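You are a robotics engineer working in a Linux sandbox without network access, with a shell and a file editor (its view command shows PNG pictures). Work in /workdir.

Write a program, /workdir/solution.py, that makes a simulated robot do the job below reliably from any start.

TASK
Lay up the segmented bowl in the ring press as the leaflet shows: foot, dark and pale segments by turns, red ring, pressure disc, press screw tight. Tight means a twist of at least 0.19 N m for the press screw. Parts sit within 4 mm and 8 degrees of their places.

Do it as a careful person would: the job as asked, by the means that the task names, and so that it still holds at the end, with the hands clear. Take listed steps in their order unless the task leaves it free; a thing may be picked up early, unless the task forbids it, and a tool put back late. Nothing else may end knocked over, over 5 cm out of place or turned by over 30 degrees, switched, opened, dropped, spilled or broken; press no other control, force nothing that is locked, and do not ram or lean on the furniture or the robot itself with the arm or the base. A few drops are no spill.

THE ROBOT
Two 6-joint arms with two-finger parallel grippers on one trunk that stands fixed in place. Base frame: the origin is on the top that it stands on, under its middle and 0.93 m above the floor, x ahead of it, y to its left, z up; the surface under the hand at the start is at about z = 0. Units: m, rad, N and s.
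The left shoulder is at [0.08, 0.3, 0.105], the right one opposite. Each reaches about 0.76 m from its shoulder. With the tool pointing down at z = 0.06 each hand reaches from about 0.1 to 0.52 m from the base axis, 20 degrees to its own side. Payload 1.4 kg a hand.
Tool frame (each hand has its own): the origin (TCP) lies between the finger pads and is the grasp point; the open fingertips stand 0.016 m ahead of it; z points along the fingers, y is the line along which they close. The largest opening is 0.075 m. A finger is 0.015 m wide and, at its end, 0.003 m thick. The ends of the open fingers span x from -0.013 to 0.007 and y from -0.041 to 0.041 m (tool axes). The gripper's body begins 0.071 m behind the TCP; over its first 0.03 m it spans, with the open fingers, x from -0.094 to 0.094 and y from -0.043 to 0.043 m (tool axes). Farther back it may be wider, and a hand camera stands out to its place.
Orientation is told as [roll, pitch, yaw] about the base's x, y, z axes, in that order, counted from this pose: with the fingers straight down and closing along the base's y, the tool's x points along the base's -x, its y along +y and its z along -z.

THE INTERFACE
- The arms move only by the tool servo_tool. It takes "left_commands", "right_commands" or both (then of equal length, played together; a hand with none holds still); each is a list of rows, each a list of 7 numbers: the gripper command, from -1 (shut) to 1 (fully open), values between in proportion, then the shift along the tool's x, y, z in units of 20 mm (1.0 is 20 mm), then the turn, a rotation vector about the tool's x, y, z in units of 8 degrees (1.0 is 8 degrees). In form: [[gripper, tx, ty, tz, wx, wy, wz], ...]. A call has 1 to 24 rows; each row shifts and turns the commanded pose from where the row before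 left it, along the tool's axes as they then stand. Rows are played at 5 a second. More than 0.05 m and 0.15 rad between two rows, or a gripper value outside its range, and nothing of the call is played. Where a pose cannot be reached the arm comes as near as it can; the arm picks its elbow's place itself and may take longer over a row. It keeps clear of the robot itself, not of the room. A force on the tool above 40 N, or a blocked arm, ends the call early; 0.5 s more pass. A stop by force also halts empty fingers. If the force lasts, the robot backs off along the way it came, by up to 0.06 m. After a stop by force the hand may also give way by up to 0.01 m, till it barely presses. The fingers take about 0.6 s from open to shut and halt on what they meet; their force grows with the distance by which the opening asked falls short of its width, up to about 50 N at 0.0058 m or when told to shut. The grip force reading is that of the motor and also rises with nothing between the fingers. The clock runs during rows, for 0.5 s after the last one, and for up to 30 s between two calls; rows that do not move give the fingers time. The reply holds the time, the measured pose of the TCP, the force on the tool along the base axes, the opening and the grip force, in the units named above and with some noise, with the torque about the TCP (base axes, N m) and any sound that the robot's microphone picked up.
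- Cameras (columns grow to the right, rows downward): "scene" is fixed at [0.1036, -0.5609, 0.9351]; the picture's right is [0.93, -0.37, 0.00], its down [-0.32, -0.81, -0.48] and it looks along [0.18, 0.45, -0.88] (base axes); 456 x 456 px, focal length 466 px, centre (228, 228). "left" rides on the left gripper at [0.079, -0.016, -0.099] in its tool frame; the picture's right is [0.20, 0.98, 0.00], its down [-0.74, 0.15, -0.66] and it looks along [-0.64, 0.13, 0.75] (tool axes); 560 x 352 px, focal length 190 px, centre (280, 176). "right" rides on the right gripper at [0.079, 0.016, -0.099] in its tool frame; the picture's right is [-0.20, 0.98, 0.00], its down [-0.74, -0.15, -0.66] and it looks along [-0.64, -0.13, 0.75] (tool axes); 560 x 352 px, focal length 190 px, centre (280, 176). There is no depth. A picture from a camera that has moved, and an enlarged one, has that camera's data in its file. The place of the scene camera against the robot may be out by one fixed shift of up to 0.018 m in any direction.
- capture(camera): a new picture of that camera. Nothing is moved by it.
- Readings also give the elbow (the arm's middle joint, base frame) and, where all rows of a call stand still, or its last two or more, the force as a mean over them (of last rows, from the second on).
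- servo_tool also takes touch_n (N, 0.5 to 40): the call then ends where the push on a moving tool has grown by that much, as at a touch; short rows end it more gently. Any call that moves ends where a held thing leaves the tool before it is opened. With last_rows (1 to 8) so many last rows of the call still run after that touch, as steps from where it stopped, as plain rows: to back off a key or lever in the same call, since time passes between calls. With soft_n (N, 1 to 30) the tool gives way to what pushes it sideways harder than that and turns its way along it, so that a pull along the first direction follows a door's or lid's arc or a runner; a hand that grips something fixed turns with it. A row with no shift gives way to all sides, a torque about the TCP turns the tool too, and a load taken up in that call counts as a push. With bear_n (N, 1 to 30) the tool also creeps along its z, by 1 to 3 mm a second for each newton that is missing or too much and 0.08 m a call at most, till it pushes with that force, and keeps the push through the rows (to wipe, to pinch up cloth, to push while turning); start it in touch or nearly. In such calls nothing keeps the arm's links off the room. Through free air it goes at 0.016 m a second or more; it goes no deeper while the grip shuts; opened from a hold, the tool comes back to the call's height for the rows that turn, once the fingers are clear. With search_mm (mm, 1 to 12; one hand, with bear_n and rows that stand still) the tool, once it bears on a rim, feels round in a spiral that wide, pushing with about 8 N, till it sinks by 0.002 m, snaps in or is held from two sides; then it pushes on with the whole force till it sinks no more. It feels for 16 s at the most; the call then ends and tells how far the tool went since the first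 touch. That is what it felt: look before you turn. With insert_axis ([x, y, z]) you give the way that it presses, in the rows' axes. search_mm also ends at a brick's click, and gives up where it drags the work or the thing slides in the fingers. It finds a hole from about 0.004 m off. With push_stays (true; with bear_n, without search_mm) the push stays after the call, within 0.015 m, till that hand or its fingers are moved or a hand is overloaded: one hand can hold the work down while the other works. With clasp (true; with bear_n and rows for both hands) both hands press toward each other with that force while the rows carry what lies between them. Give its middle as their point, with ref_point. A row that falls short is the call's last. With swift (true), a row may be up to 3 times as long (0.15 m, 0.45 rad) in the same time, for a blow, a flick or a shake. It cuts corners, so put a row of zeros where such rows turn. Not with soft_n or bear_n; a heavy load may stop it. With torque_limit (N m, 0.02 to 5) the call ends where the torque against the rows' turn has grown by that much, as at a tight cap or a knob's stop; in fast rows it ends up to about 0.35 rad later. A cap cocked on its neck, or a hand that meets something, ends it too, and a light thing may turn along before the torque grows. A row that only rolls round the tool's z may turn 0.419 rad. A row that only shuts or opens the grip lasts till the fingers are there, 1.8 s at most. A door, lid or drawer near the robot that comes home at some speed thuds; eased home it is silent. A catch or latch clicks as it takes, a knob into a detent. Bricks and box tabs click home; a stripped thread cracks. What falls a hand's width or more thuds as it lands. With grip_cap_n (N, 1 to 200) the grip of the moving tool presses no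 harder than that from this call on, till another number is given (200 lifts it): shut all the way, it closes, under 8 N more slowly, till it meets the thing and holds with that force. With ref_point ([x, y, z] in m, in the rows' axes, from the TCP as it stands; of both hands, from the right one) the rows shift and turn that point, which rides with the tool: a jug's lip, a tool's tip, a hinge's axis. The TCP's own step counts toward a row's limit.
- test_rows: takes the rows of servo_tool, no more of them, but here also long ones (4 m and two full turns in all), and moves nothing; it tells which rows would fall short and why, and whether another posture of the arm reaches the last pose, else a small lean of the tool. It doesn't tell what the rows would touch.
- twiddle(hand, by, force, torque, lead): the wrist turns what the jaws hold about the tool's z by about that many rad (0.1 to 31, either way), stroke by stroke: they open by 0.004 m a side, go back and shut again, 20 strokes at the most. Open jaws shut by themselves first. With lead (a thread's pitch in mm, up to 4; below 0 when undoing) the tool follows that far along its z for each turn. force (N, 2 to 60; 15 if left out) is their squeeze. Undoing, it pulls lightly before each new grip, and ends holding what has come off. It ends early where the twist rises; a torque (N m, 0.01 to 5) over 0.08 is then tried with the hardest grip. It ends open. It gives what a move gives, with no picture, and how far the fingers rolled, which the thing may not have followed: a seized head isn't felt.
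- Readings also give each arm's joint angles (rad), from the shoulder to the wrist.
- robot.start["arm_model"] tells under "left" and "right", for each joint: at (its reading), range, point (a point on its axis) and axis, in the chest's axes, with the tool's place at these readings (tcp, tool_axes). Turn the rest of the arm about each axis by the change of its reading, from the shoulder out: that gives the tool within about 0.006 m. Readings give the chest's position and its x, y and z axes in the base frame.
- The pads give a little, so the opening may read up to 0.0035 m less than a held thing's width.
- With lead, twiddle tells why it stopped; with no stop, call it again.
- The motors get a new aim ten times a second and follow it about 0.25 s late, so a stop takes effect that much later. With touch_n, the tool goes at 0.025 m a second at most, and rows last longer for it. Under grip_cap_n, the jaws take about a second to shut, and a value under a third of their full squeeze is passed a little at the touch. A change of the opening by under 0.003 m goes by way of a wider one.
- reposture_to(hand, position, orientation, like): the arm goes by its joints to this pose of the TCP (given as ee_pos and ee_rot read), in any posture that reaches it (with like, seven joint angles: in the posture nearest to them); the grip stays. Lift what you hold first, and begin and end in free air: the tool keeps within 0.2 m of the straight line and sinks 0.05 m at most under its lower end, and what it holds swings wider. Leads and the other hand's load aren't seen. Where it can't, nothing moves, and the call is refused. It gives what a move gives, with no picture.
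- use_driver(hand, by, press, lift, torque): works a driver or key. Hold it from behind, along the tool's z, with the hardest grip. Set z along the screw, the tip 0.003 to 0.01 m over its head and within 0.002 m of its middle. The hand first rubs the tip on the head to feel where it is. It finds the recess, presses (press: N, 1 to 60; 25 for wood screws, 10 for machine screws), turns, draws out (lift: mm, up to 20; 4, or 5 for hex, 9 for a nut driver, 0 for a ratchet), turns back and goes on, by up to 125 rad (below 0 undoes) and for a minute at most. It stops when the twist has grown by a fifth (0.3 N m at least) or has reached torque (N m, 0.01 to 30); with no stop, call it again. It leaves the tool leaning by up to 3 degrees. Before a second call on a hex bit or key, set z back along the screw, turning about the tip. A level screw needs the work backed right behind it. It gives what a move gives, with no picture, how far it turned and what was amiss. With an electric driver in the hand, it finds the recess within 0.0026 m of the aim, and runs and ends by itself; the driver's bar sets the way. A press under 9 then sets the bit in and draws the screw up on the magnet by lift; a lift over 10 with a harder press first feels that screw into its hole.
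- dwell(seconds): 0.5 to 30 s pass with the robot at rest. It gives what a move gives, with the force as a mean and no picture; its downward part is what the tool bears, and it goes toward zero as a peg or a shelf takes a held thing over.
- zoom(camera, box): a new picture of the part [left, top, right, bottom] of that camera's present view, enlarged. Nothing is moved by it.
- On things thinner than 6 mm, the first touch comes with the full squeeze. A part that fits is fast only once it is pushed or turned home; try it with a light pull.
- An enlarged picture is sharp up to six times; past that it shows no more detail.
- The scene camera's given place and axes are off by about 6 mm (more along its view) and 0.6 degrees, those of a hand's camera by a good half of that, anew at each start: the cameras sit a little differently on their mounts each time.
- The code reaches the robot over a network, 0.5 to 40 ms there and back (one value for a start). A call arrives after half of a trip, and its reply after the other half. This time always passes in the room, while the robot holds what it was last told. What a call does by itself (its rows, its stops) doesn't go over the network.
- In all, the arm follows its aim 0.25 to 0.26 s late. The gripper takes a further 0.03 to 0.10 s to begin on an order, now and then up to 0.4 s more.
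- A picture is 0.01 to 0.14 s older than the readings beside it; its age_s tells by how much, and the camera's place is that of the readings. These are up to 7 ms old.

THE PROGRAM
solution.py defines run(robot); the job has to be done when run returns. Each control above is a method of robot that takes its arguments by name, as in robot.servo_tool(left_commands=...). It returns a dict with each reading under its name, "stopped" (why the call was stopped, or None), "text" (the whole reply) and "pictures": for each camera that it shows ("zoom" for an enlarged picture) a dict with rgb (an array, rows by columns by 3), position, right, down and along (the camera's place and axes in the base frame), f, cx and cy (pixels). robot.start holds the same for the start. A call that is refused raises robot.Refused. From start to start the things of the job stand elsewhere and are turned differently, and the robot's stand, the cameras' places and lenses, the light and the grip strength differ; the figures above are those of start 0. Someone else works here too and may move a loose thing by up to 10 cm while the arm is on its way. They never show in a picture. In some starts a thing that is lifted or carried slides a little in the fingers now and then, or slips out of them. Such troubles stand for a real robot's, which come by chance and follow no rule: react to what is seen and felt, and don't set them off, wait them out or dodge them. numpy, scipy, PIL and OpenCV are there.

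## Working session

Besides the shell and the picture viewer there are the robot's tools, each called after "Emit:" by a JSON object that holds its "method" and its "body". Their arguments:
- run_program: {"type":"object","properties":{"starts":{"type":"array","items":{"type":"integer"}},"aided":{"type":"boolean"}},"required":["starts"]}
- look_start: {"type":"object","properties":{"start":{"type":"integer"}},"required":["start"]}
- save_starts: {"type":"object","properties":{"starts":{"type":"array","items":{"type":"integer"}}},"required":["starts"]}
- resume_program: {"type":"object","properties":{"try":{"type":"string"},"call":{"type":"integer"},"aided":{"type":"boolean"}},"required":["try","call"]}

Start 0 reads:
t: 0.0
left_ee_pos: [0.3977, 0.2965, 0.117]
left_ee_rot: [-0.003, 0.01, 0.0]
left_ft_force: [-0.8, 0.5, 0.2]
left_torque: [0.0, 0.02, 0.01]
left_finger_gap: 0.075
left_grasp_force: 0.0
left_joint angles: [0.007, 0.438, 0.0, 1.321, 1.391, 1.567, 0.009]
left_elbow: [0.1923, 0.2998, 0.3419]
right_ee_pos: [0.3976, -0.2967, 0.1221]
right_ee_rot: [0.004, 0.023, -0.002]
right_ft_force: [0.0, 0.6, -1.0]
right_torque: [-0.01, 0.0, -0.03]
right_finger_gap: 0.075
right_grasp_force: 0.2
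right_joint angles: [0.007, 0.452, 0.0, 1.285, 1.428, 1.567, 0.009]
right_elbow: [0.1958, -0.2989, 0.3432]
chest position: [-0.0001, -0.0002, 0.1051]
chest axes: [[1.0, 0.0, 0.0], [0.0, 1.0, 0.0], [0.0, 0.0, 1.0]]
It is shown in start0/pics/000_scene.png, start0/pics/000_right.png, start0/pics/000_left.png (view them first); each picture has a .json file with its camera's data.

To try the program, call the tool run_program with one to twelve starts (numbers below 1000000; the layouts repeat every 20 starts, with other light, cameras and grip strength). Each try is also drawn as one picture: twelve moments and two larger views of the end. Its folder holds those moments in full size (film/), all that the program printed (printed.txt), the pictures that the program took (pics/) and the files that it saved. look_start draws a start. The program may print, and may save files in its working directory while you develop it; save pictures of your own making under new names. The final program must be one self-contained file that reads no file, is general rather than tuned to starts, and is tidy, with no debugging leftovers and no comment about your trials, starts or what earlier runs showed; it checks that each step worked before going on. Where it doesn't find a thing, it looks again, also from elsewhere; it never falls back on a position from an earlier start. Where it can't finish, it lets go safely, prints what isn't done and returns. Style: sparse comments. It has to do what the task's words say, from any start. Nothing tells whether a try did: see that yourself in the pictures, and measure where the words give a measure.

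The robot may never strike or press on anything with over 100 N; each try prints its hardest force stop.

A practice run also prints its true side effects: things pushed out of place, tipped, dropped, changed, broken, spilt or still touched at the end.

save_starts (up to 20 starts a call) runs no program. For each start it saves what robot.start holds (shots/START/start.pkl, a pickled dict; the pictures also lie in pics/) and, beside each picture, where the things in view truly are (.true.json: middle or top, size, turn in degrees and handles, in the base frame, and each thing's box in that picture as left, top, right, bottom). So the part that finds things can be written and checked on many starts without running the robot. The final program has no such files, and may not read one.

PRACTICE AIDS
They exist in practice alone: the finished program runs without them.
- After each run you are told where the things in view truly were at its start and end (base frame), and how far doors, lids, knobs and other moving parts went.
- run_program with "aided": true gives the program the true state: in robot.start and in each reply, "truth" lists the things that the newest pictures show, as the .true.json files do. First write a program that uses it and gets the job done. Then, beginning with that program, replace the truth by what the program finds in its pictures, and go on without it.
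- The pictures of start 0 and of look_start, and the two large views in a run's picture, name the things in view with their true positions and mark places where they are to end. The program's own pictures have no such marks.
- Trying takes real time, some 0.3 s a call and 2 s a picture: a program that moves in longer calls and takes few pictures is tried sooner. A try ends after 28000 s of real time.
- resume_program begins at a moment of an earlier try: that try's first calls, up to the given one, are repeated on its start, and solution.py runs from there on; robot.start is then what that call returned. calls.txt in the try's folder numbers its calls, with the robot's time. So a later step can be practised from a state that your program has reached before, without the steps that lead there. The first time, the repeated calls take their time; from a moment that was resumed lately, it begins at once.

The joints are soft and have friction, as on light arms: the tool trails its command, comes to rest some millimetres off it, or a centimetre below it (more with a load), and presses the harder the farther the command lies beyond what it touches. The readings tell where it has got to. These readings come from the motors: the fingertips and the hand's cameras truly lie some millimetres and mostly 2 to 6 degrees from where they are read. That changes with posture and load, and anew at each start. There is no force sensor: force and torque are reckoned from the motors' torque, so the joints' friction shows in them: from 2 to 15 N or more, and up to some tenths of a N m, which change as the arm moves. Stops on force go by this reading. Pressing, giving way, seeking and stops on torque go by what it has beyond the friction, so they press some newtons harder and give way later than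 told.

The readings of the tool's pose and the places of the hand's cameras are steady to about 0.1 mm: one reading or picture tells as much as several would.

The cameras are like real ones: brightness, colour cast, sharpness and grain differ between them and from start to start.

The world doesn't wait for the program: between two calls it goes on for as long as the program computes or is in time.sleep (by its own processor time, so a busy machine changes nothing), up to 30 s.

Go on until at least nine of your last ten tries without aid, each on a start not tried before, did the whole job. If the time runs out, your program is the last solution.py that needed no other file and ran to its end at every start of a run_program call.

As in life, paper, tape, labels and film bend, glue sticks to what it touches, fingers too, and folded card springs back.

```bash
cd /workdir; ls -laR . | head -50; cat start0/pics/*.json; nproc; free -g; python3 -V
```

```text
.:
total 16
drwxr-xr-x  4 agent agent 4096 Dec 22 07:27 .
drwxr-xr-x 22 root  root  4096 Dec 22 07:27 ..
drwxr-xr-x  2 agent agent 4096 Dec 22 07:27 pics
drwxr-xr-x  3 agent agent 4096 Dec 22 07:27 start0

./pics:
total 8
drwxr-xr-x 2 agent agent 4096 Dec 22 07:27 .
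drwxr-xr-x 4 agent agent 4096 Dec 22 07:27 ..

./start0:
total 12
drwxr-xr-x 3 agent agent 4096 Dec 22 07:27 .
drwxr-xr-x 4 agent agent 4096 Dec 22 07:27 ..
drwxr-xr-x 2 agent agent 4096 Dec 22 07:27 pics

./start0/pics:
total 844
drwxr-xr-x 2 agent agent   4096 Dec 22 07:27 .
drwxr-xr-x 3 agent agent   4096 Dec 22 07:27 ..
-rw-r--r-- 1 agent agent    198 Jan  1  1970 000_left.json
-rw-r--r-- 1 agent agent 256662 Jan  1  1970 000_left.png
-rw-r--r-- 1 agent agent    200 Jan  1  1970 000_right.json
-rw-r--r-- 1 agent agent 249637 Jan  1  1970 000_right.png
-rw-r--r-- 1 agent agent    197 Jan  1  1970 000_scene.json
-rw-r--r-- 1 agent agent 335567 Jan  1  1970 000_scene.png
{"position": [0.3192, 0.2802, 0.2176], "right": [-0.2037, 0.979, -0.0028], "down": [0.7448, 0.1568, 0.6487], "along": [0.6355, 0.1301, -0.7611], "f": 189.9, "cx": 280.0, "cy": 176.0, "age_s": 0.118}{"position": [0.3197, -0.2804, 0.2241], "right": [0.2047, 0.9788, -0.0022], "down": [0.7533, -0.156, 0.6389], "along": [0.6251, -0.1324, -0.7693], "f": 189.9, "cx": 280.0, "cy": 176.0, "age_s": 0.134}{"position": [0.1036, -0.5609, 0.9351], "right": [0.929, -0.3701, 0.0], "down": [-0.3239, -0.8132, -0.4836], "along": [0.179, 0.4492, -0.8753], "f": 465.9, "cx": 228.0, "cy": 228.0, "age_s": 0.109}2
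               total        used        free      shared  buff/cache   available
Mem:               3           0           3           0           0           3
Swap:              0           0           0
Python 3.13.15
```

View /workdir/start0/pics/000_scene.png

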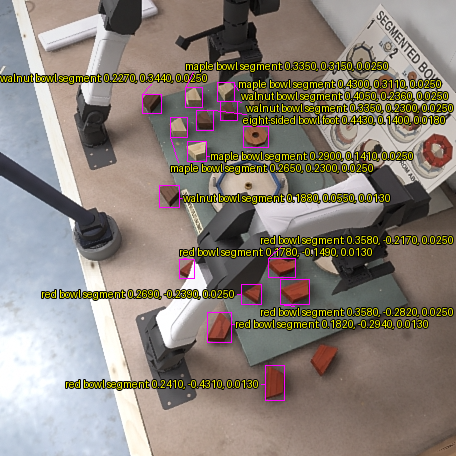

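View /workdir/start0/pics/000_right.png

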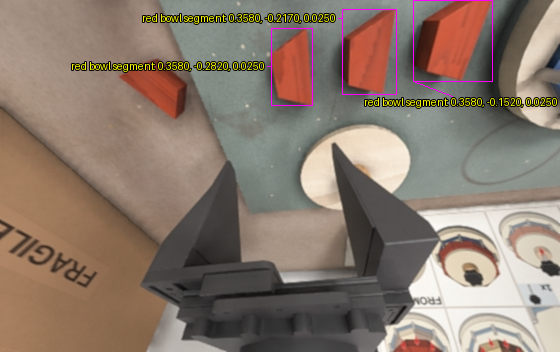

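View /workdir/start0/pics/000_left.png

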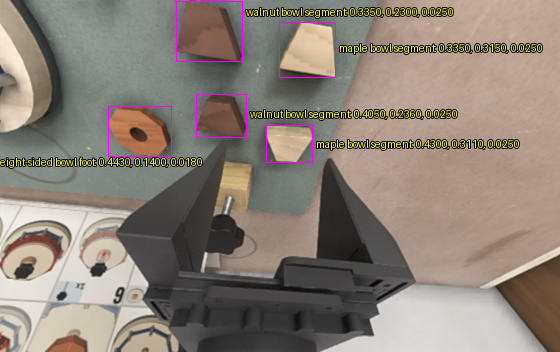

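Emit:
{"method": "save_starts", "body": {"starts": [0,1,2,3,4,5,6,7,8,9,10,11,12,13,14,15,16,17,18,19]}}

```text
shots/0: start.pkl, pics/000_scene.true.json, pics/000_right.true.json, pics/000_left.true.json
shots/1: start.pkl, pics/000_scene.true.json, pics/000_right.true.json, pics/000_left.true.json
shots/2: start.pkl, pics/000_scene.true.json, pics/000_right.true.json, pics/000_left.true.json
shots/3: start.pkl, pics/000_scene.true.json, pics/000_right.true.json, pics/000_left.true.json
shots/4: start.pkl, pics/000_scene.true.json, pics/000_right.true.json, pics/000_left.true.json
shots/5: start.pkl, pics/000_scene.true.json, pics/000_right.true.json, pics/000_left.true.json
shots/6: start.pkl, pics/000_scene.true.json, pics/000_right.true.json, pics/000_left.true.json
shots/7: start.pkl, pics/000_scene.true.json, pics/000_right.true.json, pics/000_left.true.json
shots/8: start.pkl, pics/000_scene.true.json, pics/000_right.true.json, pics/000_left.true.json
shots/9: start.pkl, pics/000_scene.true.json, pics/000_right.true.json, pics/000_left.true.json
shots/10: start.pkl, pics/000_scene.true.json, pics/000_right.true.json, pics/000_left.true.json
shots/11: start.pkl, pics/000_scene.true.json, pics/000_right.true.json, pics/000_left.true.json
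shots/12: start.pkl, pics/000_scene.true.json, pics/000_right.true.json, pics/000_left.true.json
shots/13: start.pkl, pics/000_scene.true.json, pics/000_right.true.json, pics/000_left.true.json
shots/14: start.pkl, pics/000_scene.true.json, pics/000_right.true.json, pics/000_left.true.json
shots/15: start.pkl, pics/000_scene.true.json, pics/000_right.true.json, pics/000_left.true.json
shots/16: start.pkl, pics/000_scene.true.json, pics/000_right.true.json, pics/000_left.true.json
shots/17: start.pkl, pics/000_scene.true.json, pics/000_right.true.json, pics/000_left.true.json
shots/18: start.pkl, pics/000_scene.true.json, pics/000_right.true.json, pics/000_left.true.json
shots/19: start.pkl, pics/000_scene.true.json, pics/000_right.true.json, pics/000_left.true.json
```

Emit:
{"method": "look_start", "body": {"start": 1}}

```text
t: 0.0
left_ee_pos: [0.3964, 0.2965, 0.1164]
left_ee_rot: [-0.004, 0.017, 0.0]
left_ft_force: [0.1, -0.2, -0.4]
left_torque: [0.01, -0.01, 0.03]
left_finger_gap: 0.0752
left_grasp_force: 0.1
left_joint angles: [0.007, 0.44, 0.0, 1.323, 1.396, 1.567, 0.007]
left_elbow: [0.1937, 0.2986, 0.3429]
right_ee_pos: [0.396, -0.2966, 0.1223]
right_ee_rot: [0.005, 0.026, 0.0]
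right_ft_force: [-0.1, 1.0, -0.4]
right_torque: [-0.02, 0.04, 0.01]
right_finger_gap: 0.0751
right_grasp_force: 0.0
right_joint angles: [0.007, 0.45, 0.0, 1.286, 1.431, 1.566, 0.007]
right_elbow: [0.1959, -0.299, 0.342]
chest position: [0.0, -0.0003, 0.105]
chest axes: [[1.0, 0.0, 0.0], [0.0, 1.0, 0.0], [0.0, 0.0, 1.0]]
pictures: runs/002_start1/pics/000_scene.png, runs/002_start1/pics/000_right.png, runs/002_start1/pics/000_left.png
```

```bash
cd /workdir; ls shots/0 shots/0/pics runs/*; cat shots/0/pics/000_scene.true.json; echo; cat shots/0/pics/000_left.true.json; echo; cat shots/0/pics/000_right.true.json; python3 -c "
import pickle
d=pickle.load(open('shots/0/start.pkl','rb'))
for k,v in d.items():
    if k=='pictures':
        for c,p in v.items(): print(c,{a:(b if a!='rgb' else b.shape) for a,b in p.items()})
    else: print(k,v)
"; pip list 2>/dev/null; which gcc g++ cc
```

```text
runs/002_start1:
pics

shots/0:
pics
start.pkl

shots/0/pics:
000_left.json
000_left.png
000_left.true.json
000_right.json
000_right.png
000_right.true.json
000_scene.json
000_scene.png
000_scene.true.json
{"time_s": 0.0, "things": [{"name": "eight-sided bowl foot", "centre": [0.443, 0.14, 0.018], "size": [0.057, 0.057, 0.012], "yaw": 93.0, "tilt": 0, "foot_top_z": [0.012, 0.024], "box": [243, 126, 268, 147]}, {"name": "walnut bowl segment", "centre": [0.188, 0.055, 0.013], "size": [0.051, 0.033, 0.025], "yaw": 101.0, "tilt": 0, "foot_top_z": [0.0, 0.025], "box": [159, 185, 179, 207]}, {"name": "maple bowl segment", "centre": [0.265, 0.23, 0.025], "size": [0.051, 0.033, 0.025], "yaw": -90.0, "tilt": 0, "foot_top_z": [0.012, 0.037], "box": [170, 117, 187, 137]}, {"name": "walnut bowl segment", "centre": [0.227, 0.344, 0.025], "size": [0.051, 0.033, 0.025], "yaw": -139.0, "tilt": 0,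 "foot_top_z": [0.012, 0.037], "box": [142, 94, 161, 113]}, {"name": "maple bowl segment", "centre": [0.29, 0.141, 0.025], "size": [0.051, 0.033, 0.025], "yaw": -2.0, "tilt": 0, "foot_top_z": [0.012, 0.037], "box": [187, 141, 206, 161]}, {"name": "walnut bowl segment", "centre": [0.335, 0.23, 0.025], "size": [0.051, 0.033, 0.025], "yaw": -90.0, "tilt": 0, "foot_top_z": [0.012, 0.037], "box": [196, 110, 213, 130]}, {"name": "maple bowl segment", "centre": [0.335, 0.315, 0.025], "size": [0.051, 0.033, 0.025], "yaw": -90.0, "tilt": 0, "foot_top_z": [0.012, 0.037], "box": [185, 87, 202, 107]}, {"name": "walnut bowl segment", "centre": [0.405, 0.236, 0.025], "size": [0.051, 0.033, 0.025], "yaw": -90.0, "tilt": 0, "foot_top_z": [0.012, 0.037], "box": [220, 101, 237, 120]}, {"name": "maple bowl segment", "centre": [0.43, 0.311, 0.025], "size": [0.051, 0.033, 0.025], "yaw": 93.0, "tilt": 0, "foot_top_z": [0.012, 0.037], "box": [217, 82, 234, 101]}, {"name": "red bowl segment", "centre": [0.178, -0.149, 0.013], "size": [0.061, 0.032, 0.025], "yaw": 22.0, "tilt": 0, "foot_top_z": [0.0, 0.025], "box": [179, 259, 194, 278]}, {"name": "red bowl segment", "centre": [0.269, -0.239, 0.025], "size": [0.061, 0.032, 0.025], "yaw": 123.0, "tilt": 0, "foot_top_z": [0.012, 0.037], "box": [241, 284, 261, 304]}, {"name": "red bowl segment", "centre": [0.182, -0.294, 0.013], "size": [0.061, 0.032, 0.025], "yaw": 44.0, "tilt": 0, "foot_top_z": [0.0, 0.025], "box": [207, 312, 231, 342]}, {"name": "red bowl segment", "centre": [0.241, -0.431, 0.013], "size": [0.061, 0.032, 0.025], "yaw": 62.0, "tilt": 0, "foot_top_z": [0.0, 0.025], "box": [265, 365, 284, 400]}, {"name": "red bowl segment", "centre": [0.358, -0.152, 0.025], "size": [0.061, 0.032, 0.025], "yaw": 0.0, "tilt": 0, "foot_top_z": [0.012,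 0.037]}, {"name": "red bowl segment", "centre": [0.358, -0.217, 0.025], "size": [0.061, 0.032, 0.025], "yaw": 0.0, "tilt": 0, "foot_top_z": [0.012, 0.037], "box": [268, 258, 295, 277]}, {"name": "red bowl segment", "centre": [0.358, -0.282, 0.025], "size": [0.061, 0.032, 0.025], "yaw": 0.0, "tilt": 0, "foot_top_z": [0.012, 0.037], "box": [280, 279, 309, 304]}]}
{"time_s": 0.0, "things": [{"name": "eight-sided bowl foot", "centre": [0.443, 0.14, 0.018], "size": [0.057, 0.057, 0.012], "yaw": 93.0, "tilt": 0, "foot_top_z": [0.012, 0.024], "box": [108, 106, 171, 156]}, {"name": "walnut bowl segment", "centre": [0.188, 0.055, 0.013], "size": [0.051, 0.033, 0.025], "yaw": 101.0, "tilt": 0, "foot_top_z": [0.0, 0.025]}, {"name": "maple bowl segment", "centre": [0.265, 0.23, 0.025], "size": [0.051, 0.033, 0.025], "yaw": -90.0, "tilt": 0, "foot_top_z": [0.012, 0.037]}, {"name": "walnut bowl segment", "centre": [0.227, 0.344, 0.025], "size": [0.051, 0.033, 0.025], "yaw": -139.0, "tilt": 0, "foot_top_z": [0.012, 0.037]}, {"name": "maple bowl segment", "centre": [0.29, 0.141, 0.025], "size": [0.051, 0.033, 0.025], "yaw": -2.0, "tilt": 0, "foot_top_z": [0.012, 0.037]}, {"name": "walnut bowl segment", "centre": [0.335, 0.23, 0.025], "size": [0.051, 0.033, 0.025], "yaw": -90.0, "tilt": 0, "foot_top_z": [0.012, 0.037], "box": [176, 1, 242, 61]}, {"name": "maple bowl segment", "centre": [0.335, 0.315, 0.025], "size": [0.051, 0.033, 0.025], "yaw": -90.0, "tilt": 0, "foot_top_z": [0.012, 0.037], "box": [279, 22, 335, 77]}, {"name": "walnut bowl segment", "centre": [0.405, 0.236, 0.025], "size": [0.051, 0.033, 0.025], "yaw": -90.0, "tilt": 0, "foot_top_z": [0.012, 0.037], "box": [196, 94, 246, 137]}, {"name": "maple bowl segment", "centre": [0.43, 0.311, 0.025], "size": [0.051, 0.033, 0.025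], "yaw": 93.0, "tilt": 0, "foot_top_z": [0.012, 0.037], "box": [266, 125, 312, 162]}, {"name": "red bowl segment", "centre": [0.178, -0.149, 0.013], "size": [0.061, 0.032, 0.025], "yaw": 22.0, "tilt": 0, "foot_top_z": [0.0, 0.025]}, {"name": "red bowl segment", "centre": [0.269, -0.239, 0.025], "size": [0.061, 0.032, 0.025], "yaw": 123.0, "tilt": 0, "foot_top_z": [0.012, 0.037]}, {"name": "red bowl segment", "centre": [0.182, -0.294, 0.013], "size": [0.061, 0.032, 0.025], "yaw": 44.0, "tilt": 0, "foot_top_z": [0.0, 0.025]}, {"name": "red bowl segment", "centre": [0.241, -0.431, 0.013], "size": [0.061, 0.032, 0.025], "yaw": 62.0, "tilt": 0, "foot_top_z": [0.0, 0.025]}, {"name": "red bowl segment", "centre": [0.358, -0.152, 0.025], "size": [0.061, 0.032, 0.025], "yaw": 0.0, "tilt": 0, "foot_top_z": [0.012, 0.037]}, {"name": "red bowl segment", "centre": [0.358, -0.217, 0.025], "size": [0.061, 0.032, 0.025], "yaw": 0.0, "tilt": 0, "foot_top_z": [0.012, 0.037]}, {"name": "red bowl segment", "centre": [0.358, -0.282, 0.025], "size": [0.061, 0.032, 0.025], "yaw": 0.0, "tilt": 0, "foot_top_z": [0.012, 0.037]}]}
{"time_s": 0.0, "things": [{"name": "eight-sided bowl foot", "centre": [0.443, 0.14, 0.018], "size": [0.057, 0.057, 0.012], "yaw": 93.0, "tilt": 0, "foot_top_z": [0.012, 0.024]}, {"name": "walnut bowl segment", "centre": [0.188, 0.055, 0.013], "size": [0.051, 0.033, 0.025], "yaw": 101.0, "tilt": 0, "foot_top_z": [0.0, 0.025]}, {"name": "maple bowl segment", "centre": [0.265, 0.23, 0.025], "size": [0.051, 0.033, 0.025], "yaw": -90.0, "tilt": 0, "foot_top_z": [0.012, 0.037]}, {"name": "walnut bowl segment", "centre": [0.227, 0.344, 0.025], "size": [0.051, 0.033, 0.025], "yaw": -139.0, "tilt": 0, "foot_top_z": [0.012, 0.037]}, {"name": "maple bowl segment", "centre": [0.29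, 0.141, 0.025], "size": [0.051, 0.033, 0.025], "yaw": -2.0, "tilt": 0, "foot_top_z": [0.012, 0.037]}, {"name": "walnut bowl segment", "centre": [0.335, 0.23, 0.025], "size": [0.051, 0.033, 0.025], "yaw": -90.0, "tilt": 0, "foot_top_z": [0.012, 0.037]}, {"name": "maple bowl segment", "centre": [0.335, 0.315, 0.025], "size": [0.051, 0.033, 0.025], "yaw": -90.0, "tilt": 0, "foot_top_z": [0.012, 0.037]}, {"name": "walnut bowl segment", "centre": [0.405, 0.236, 0.025], "size": [0.051, 0.033, 0.025], "yaw": -90.0, "tilt": 0, "foot_top_z": [0.012, 0.037]}, {"name": "maple bowl segment", "centre": [0.43, 0.311, 0.025], "size": [0.051, 0.033, 0.025], "yaw": 93.0, "tilt": 0, "foot_top_z": [0.012, 0.037]}, {"name": "red bowl segment", "centre": [0.178, -0.149, 0.013], "size": [0.061, 0.032, 0.025], "yaw": 22.0, "tilt": 0, "foot_top_z": [0.0, 0.025]}, {"name": "red bowl segment", "centre": [0.269, -0.239, 0.025], "size": [0.061, 0.032, 0.025], "yaw": 123.0, "tilt": 0, "foot_top_z": [0.012, 0.037]}, {"name": "red bowl segment", "centre": [0.182, -0.294, 0.013], "size": [0.061, 0.032, 0.025], "yaw": 44.0, "tilt": 0, "foot_top_z": [0.0, 0.025]}, {"name": "red bowl segment", "centre": [0.241, -0.431, 0.013], "size": [0.061, 0.032, 0.025], "yaw": 62.0, "tilt": 0, "foot_top_z": [0.0, 0.025]}, {"name": "red bowl segment", "centre": [0.358, -0.152, 0.025], "size": [0.061, 0.032, 0.025], "yaw": 0.0, "tilt": 0, "foot_top_z": [0.012, 0.037], "box": [413, 0, 492, 81]}, {"name": "red bowl segment", "centre": [0.358, -0.217, 0.025], "size": [0.061, 0.032, 0.025], "yaw": 0.0, "tilt": 0, "foot_top_z": [0.012, 0.037], "box": [342, 9, 396, 94]}, {"name": "red bowl segment", "centre": [0.358, -0.282, 0.025], "size": [0.061, 0.032, 0.025], "yaw": 0.0, "tilt": 0, "foot_top_z": [0.012, 0.037], "box": [271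, 28, 312, 105]}]}stopped None
text t: 0.0
left_ee_pos: [0.3977, 0.2965, 0.117]
left_ee_rot: [-0.003, 0.01, 0.0]
left_ft_force: [-0.8, 0.5, 0.2]
left_torque: [0.0, 0.02, 0.01]
left_finger_gap: 0.075
left_grasp_force: 0.0
left_joint angles: [0.007, 0.438, 0.0, 1.321, 1.391, 1.567, 0.009]
left_elbow: [0.1923, 0.2998, 0.3419]
right_ee_pos: [0.3976, -0.2967, 0.1221]
right_ee_rot: [0.004, 0.023, -0.002]
right_ft_force: [0.0, 0.6, -1.0]
right_torque: [-0.01, 0.0, -0.03]
right_finger_gap: 0.075
right_grasp_force: 0.2
right_joint angles: [0.007, 0.452, 0.0, 1.285, 1.428, 1.567, 0.009]
right_elbow: [0.1958, -0.2989, 0.3432]
chest position: [-0.0001, -0.0002, 0.1051]
chest axes: [[1.0, 0.0, 0.0], [0.0, 1.0, 0.0], [0.0, 0.0, 1.0]]
t 0.0
left_ee_pos [0.3977, 0.2965, 0.117]
left_ee_rot [-0.003, 0.01, 0.0]
left_ft_force [-0.8, 0.5, 0.2]
left_torque [0.0, 0.02, 0.01]
left_finger_gap 0.075
left_grasp_force 0.0
left_joint angles [0.007, 0.438, 0.0, 1.321, 1.391, 1.567, 0.009]
left_elbow [0.1923, 0.2998, 0.3419]
right_ee_pos [0.3976, -0.2967, 0.1221]
right_ee_rot [0.004, 0.023, -0.002]
right_ft_force [0.0, 0.6, -1.0]
right_torque [-0.01, 0.0, -0.03]
right_finger_gap 0.075
right_grasp_force 0.2
right_joint angles [0.007, 0.452, 0.0, 1.285, 1.428, 1.567, 0.009]
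right_elbow [0.1958, -0.2989, 0.3432]
chest position [-0.0001, -0.0002, 0.1051]
chest axes [[1.0, 0.0, 0.0], [0.0, 1.0, 0.0], [0.0, 0.0, 1.0]]
scene {'position': array([ 0.1036, -0.5609,  0.9351]), 'right': array([ 0.929 , -0.3701,  0.    ]), 'down': array([-0.3239, -0.8132, -0.4836]), 'along': array([ 0.179 ,  0.4492, -0.8753]), 'f': 465.9, 'cx': 228.0, 'cy': 228.0, 'age_s': 0.109, 'rgb': (456, 456, 3)}
right {'position': array([ 0.3197, -0.2804,  0.2241]), 'right': array([ 0.2047,  0.9788, -0.0022]), 'down': array([ 0.7533, -0.156 ,  0.6389]), 'along': array([ 0.6251, -0.1324, -0.7693]), 'f': 189.9, 'cx': 280.0, 'cy': 176.0, 'age_s': 0.134, 'rgb': (352, 560, 3)}
left {'position': array([0.3192, 0.2802, 0.2176]), 'right': array([-0.2037,  0.979 , -0.0028]), 'down': array([0.7448, 0.1568, 0.6487]), 'along': array([ 0.6355,  0.1301, -0.7611]), 'f': 189.9, 'cx': 280.0, 'cy': 176.0, 'age_s': 0.118, 'rgb': (352, 560, 3)}
arm_model {'left': {'at': [0.00768, 0.43843, 0.0, 1.32139, 1.3912, 1.56661, 0.00838], 'range': [[-2.58309, 3.01942], [-1.53589, 2.05949], [0.0, 0.0], [0.03491, 3.05433], [-1.53589, 1.53589], [0.03491, 3.10669], [-2.05949, 2.05949]], 'point': [[0.06, 0.3, -0.0409], [0.08, 0.2998, 0.0], [0.08, 0.2998, 0.0], [0.1921, 0.299, 0.2391], [0.444, 0.297, 0.2519], [0.4828, 0.2968, 0.1776], [0.4429, 0.2969, 0.1426]], 'axis': [[0.0, 0.0, -1.0], [0.0076, 1.0, 0.0], [0.0, 0.0, 0.0], [0.0076, 1.0, 0.0], [0.0076, 1.0, 0.0], [0.9999, -0.0076, -0.0096], [0.0096, 0.0041, 0.9999]], 'slides': [False, False, False, False, False, False, False], 'tcp': [0.3977, 0.2964, 0.0121], 'tool_axes': [[-1.0, -0.0008, 0.0096], [-0.0008, 1.0, -0.0041], [-0.0096, -0.0041, -0.9999]]}, 'right': {'at': [0.00646, 0.45221, 0.0, 1.28386, 1.42855, 1.56713, 0.0082], 'range': [[-2.58309, 3.01942], [-1.53589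, 2.05949], [0.0, 0.0], [0.03491, 3.05433], [-1.53589, 1.53589], [0.03491, 3.10669], [-2.05949, 2.05949]], 'point': [[0.06, -0.3, -0.0409], [0.08, -0.2998, 0.0], [0.08, -0.2998, 0.0], [0.1954, -0.2991, 0.2375], [0.4469, -0.2975, 0.2564], [0.4847, -0.2973, 0.1815], [0.4444, -0.2974, 0.1471]], 'axis': [[0.0, 0.0, 1.0], [-0.0065, 1.0, 0.0], [0.0, 0.0, 0.0], [-0.0065, 1.0, 0.0], [-0.0065, 1.0, 0.0], [-0.9997, -0.0065, 0.023], [-0.023, 0.0036, -0.9997]], 'slides': [False, False, False, False, False, False, False], 'tcp': [0.3974, -0.2968, 0.0171], 'tool_axes': [[-0.9997, 0.0017, 0.023], [0.0018, 1.0, 0.0035], [-0.023, 0.0036, -0.9997]]}}which: no gcc in (/usr/local/sbin:/usr/local/bin:/usr/sbin:/usr/bin:/sbin:/bin)
which: no g++ in (/usr/local/sbin:/usr/local/bin:/usr/sbin:/usr/bin:/sbin:/bin)
which: no cc in (/usr/local/sbin:/usr/local/bin:/usr/sbin:/usr/bin:/sbin:/bin)
```

View /workdir/runs/002_start1/pics/000_scene.png

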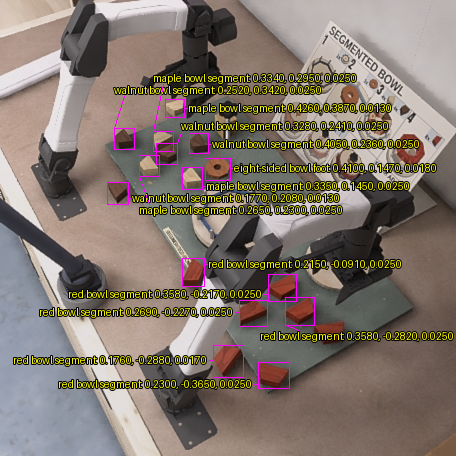

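```bash
cd /workdir; mkdir -p v; python3 -c "
import numpy, scipy, PIL, cv2; print(numpy.__version__, scipy.__version__, PIL.__version__, cv2.__version__)
import pickle, numpy as np
from PIL import Image
ims=[pickle.load(open(f'shots/{i}/start.pkl','rb'))['pictures']['scene']['rgb'] for i in range(20)]
print([im.shape for im in ims])
for k in range(2):
    rows=[np.hstack([cv2.resize(ims[min(k*12+r*4+c,19)],(456,456)) for c in range(4)]) for r in range(3 if k==0 else 2)]
    Image.fromarray(np.vstack(rows)).save(f'v/m{k}.png')
for i in range(20):
    d=pickle.load(open(f'shots/{i}/start.pkl','rb'))
    p=d['pictures']
    print(i,p['scene']['position'],p['scene']['along'],p['scene']['f'],p['left']['f'],p['right']['f'],d['left_ee_pos'],d['right_ee_pos'],d['chest position'])
"; python3 -c "import matplotlib; print(matplotlib.__version__)"; python3 -c "import torch"; python3 -c "import mujoco"; python3 -c "import sklearn"; python3 -c "import numba"
```

```text
2.3.5 1.16.1 12.3.0 4.12.0
[(456, 456, 3), (456, 456, 3), (456, 456, 3), (456, 456, 3), (456, 456, 3), (456, 456, 3), (456, 456, 3), (456, 456, 3), (456, 456, 3), (456, 456, 3), (456, 456, 3), (456, 456, 3), (456, 456, 3), (456, 456, 3), (456, 456, 3), (456, 456, 3), (456, 456, 3), (456, 456, 3), (456, 456, 3), (456, 456, 3)]
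0 [ 0.1036 -0.5609  0.9351] [ 0.179   0.4492 -0.8753] 465.9 189.9 189.9 [0.3977, 0.2965, 0.117] [0.3976, -0.2967, 0.1221] [-0.0001, -0.0002, 0.1051]
1 [-0.0989 -0.7355  1.1437] [ 0.3041  0.5082 -0.8058] 626.4 189.9 189.9 [0.3964, 0.2965, 0.1164] [0.396, -0.2966, 0.1223] [0.0, -0.0003, 0.105]
2 [ 0.0247 -0.4401  0.8889] [ 0.293   0.4769 -0.8287] 499.4 189.9 189.9 [0.3971, 0.2964, 0.1167] [0.3976, -0.2965, 0.1216] [0.0, 0.0, 0.1051]
3 [-0.0271 -0.5607  0.93  ] [ 0.3246  0.383  -0.8648] 392.3 189.9 189.9 [0.3971, 0.2965, 0.1176] [0.3976, -0.2965, 0.122] [-0.0001, -0.0001, 0.105]
4 [-0.0796 -0.0015  0.6096] [ 0.518  -0.01   -0.8553] 226.6 189.9 189.9 [0.3969, 0.2965, 0.1167] [0.3967, -0.2967, 0.1218] [-0.0001, -0.0, 0.105]
5 [ 0.1161 -0.271   1.1414] [ 0.0918  0.0959 -0.9911] 334.9 189.9 189.9 [0.3967, 0.2965, 0.1167] [0.3983, -0.2966, 0.1215] [0.0001, 0.0001, 0.105]
6 [-0.0657  0.4108  0.9072] [ 0.2711 -0.5485 -0.791 ] 446.4 189.9 189.9 [0.3969, 0.2966, 0.1168] [0.1881, -0.6278, 0.1211] [0.0001, 0.0001, 0.1051]
7 [-0.2127  0.5781  1.1297] [ 0.4274 -0.4738 -0.77  ] 626.4 189.9 189.9 [0.3968, 0.2961, 0.1172] [0.3973, -0.297, 0.122] [0.0002, 0.0002, 0.1049]
8 [-0.0337 -0.6436  0.8022] [ 0.2891  0.5836 -0.7589] 497.1 189.9 189.9 [0.3967, 0.2966, 0.1265] [0.398, -0.2966, 0.121] [0.0001, -0.0, 0.1051]
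9 [0.1628 0.0428 1.0628] [ 0.1112 -0.1683 -0.9795] 429.1 189.9 189.9 [0.3971, 0.2966, 0.1119] [0.3982, -0.2968, 0.121] [-0.0001, -0.0001, 0.1049]
10 [-0.4719 -0.8326  0.8882] [ 0.5803  0.5559 -0.5951] 626.4 189.9 189.9 [0.3966, 0.2966, 0.1165] [0.3974, -0.2966, 0.1218] [-0.0001, -0.0001, 0.1051]
11 [-0.1217 -0.8344  0.9915] [ 0.3122  0.6316 -0.7096] 626.4 189.9 189.9 [0.3975, 0.2966, 0.1166] [0.3966, -0.2968, 0.122] [-0.0001, 0.0001, 0.105]
12 [-0.3198  0.7704  0.9563] [ 0.5056 -0.5701 -0.6476] 626.4 189.9 189.9 [0.3964, 0.2967, 0.117] [0.3972, -0.2968, 0.122] [-0.0, 0.0, 0.105]
13 [-0.0536 -0.0363  1.0567] [ 0.3608 -0.1609 -0.9186] 373.5 189.9 189.9 [0.3969, 0.2965, 0.1165] [0.3965, -0.2965, 0.1216] [-0.0, 0.0002, 0.1049]
14 [ 0.1111 -0.6349  0.9593] [ 0.2095  0.4464 -0.8699] 396.4 189.9 189.9 [0.3954, 0.2969, 0.1174] [0.3975, -0.297, 0.1219] [-0.0001, -0.0001, 0.1052]
15 [-0.1559  0.5233  0.7447] [ 0.4652 -0.5322 -0.7074] 378.5 189.9 189.9 [0.3967, 0.2969, 0.1164] [0.3977, -0.2963, 0.1218] [-0.0, 0.0, 0.105]
16 [0.0656 0.2677 1.045 ] [ 0.1896 -0.2765 -0.9421] 371.0 189.9 189.9 [0.3964, 0.2968, 0.113] [0.3986, -0.2966, 0.1212] [0.0, 0.0, 0.1048]
17 [ 0.0821 -0.0799  1.1282] [ 0.1717 -0.0881 -0.9812] 350.1 189.9 189.9 [0.3959, 0.2963, 0.1173] [0.3967, -0.2966, 0.1222] [0.0, 0.0001, 0.1051]
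18 [-0.2341  0.4305  0.6148] [ 0.5836 -0.5919 -0.556 ] 384.4 189.9 189.9 [0.3966, 0.2965, 0.1226] [0.396, -0.2964, 0.1227] [-0.0001, -0.0001, 0.1051]
19 [0.0946 0.5872 0.9424] [ 0.1543 -0.4814 -0.8628] 445.1 189.9 189.9 [0.3963, 0.2964, 0.1166] [0.3978, -0.2964, 0.1219] [0.0001, 0.0001, 0.105]Traceback (most recent call last):
  File "<string>", line 1, in <module>
    import matplotlib; print(matplotlib.__version__)
    ^^^^^^^^^^^^^^^^^
ModuleNotFoundError: No module named 'matplotlib'
Traceback (most recent call last):
  File "<string>", line 1, in <module>
    import torch
ModuleNotFoundError: No module named 'torch'
Traceback (most recent call last):
  File "<string>", line 1, in <module>
    import sklearn
ModuleNotFoundError: No module named 'sklearn'
Traceback (most recent call last):
  File "<string>", line 1, in <module>
    import numba
ModuleNotFoundError: No module named 'numba'
```

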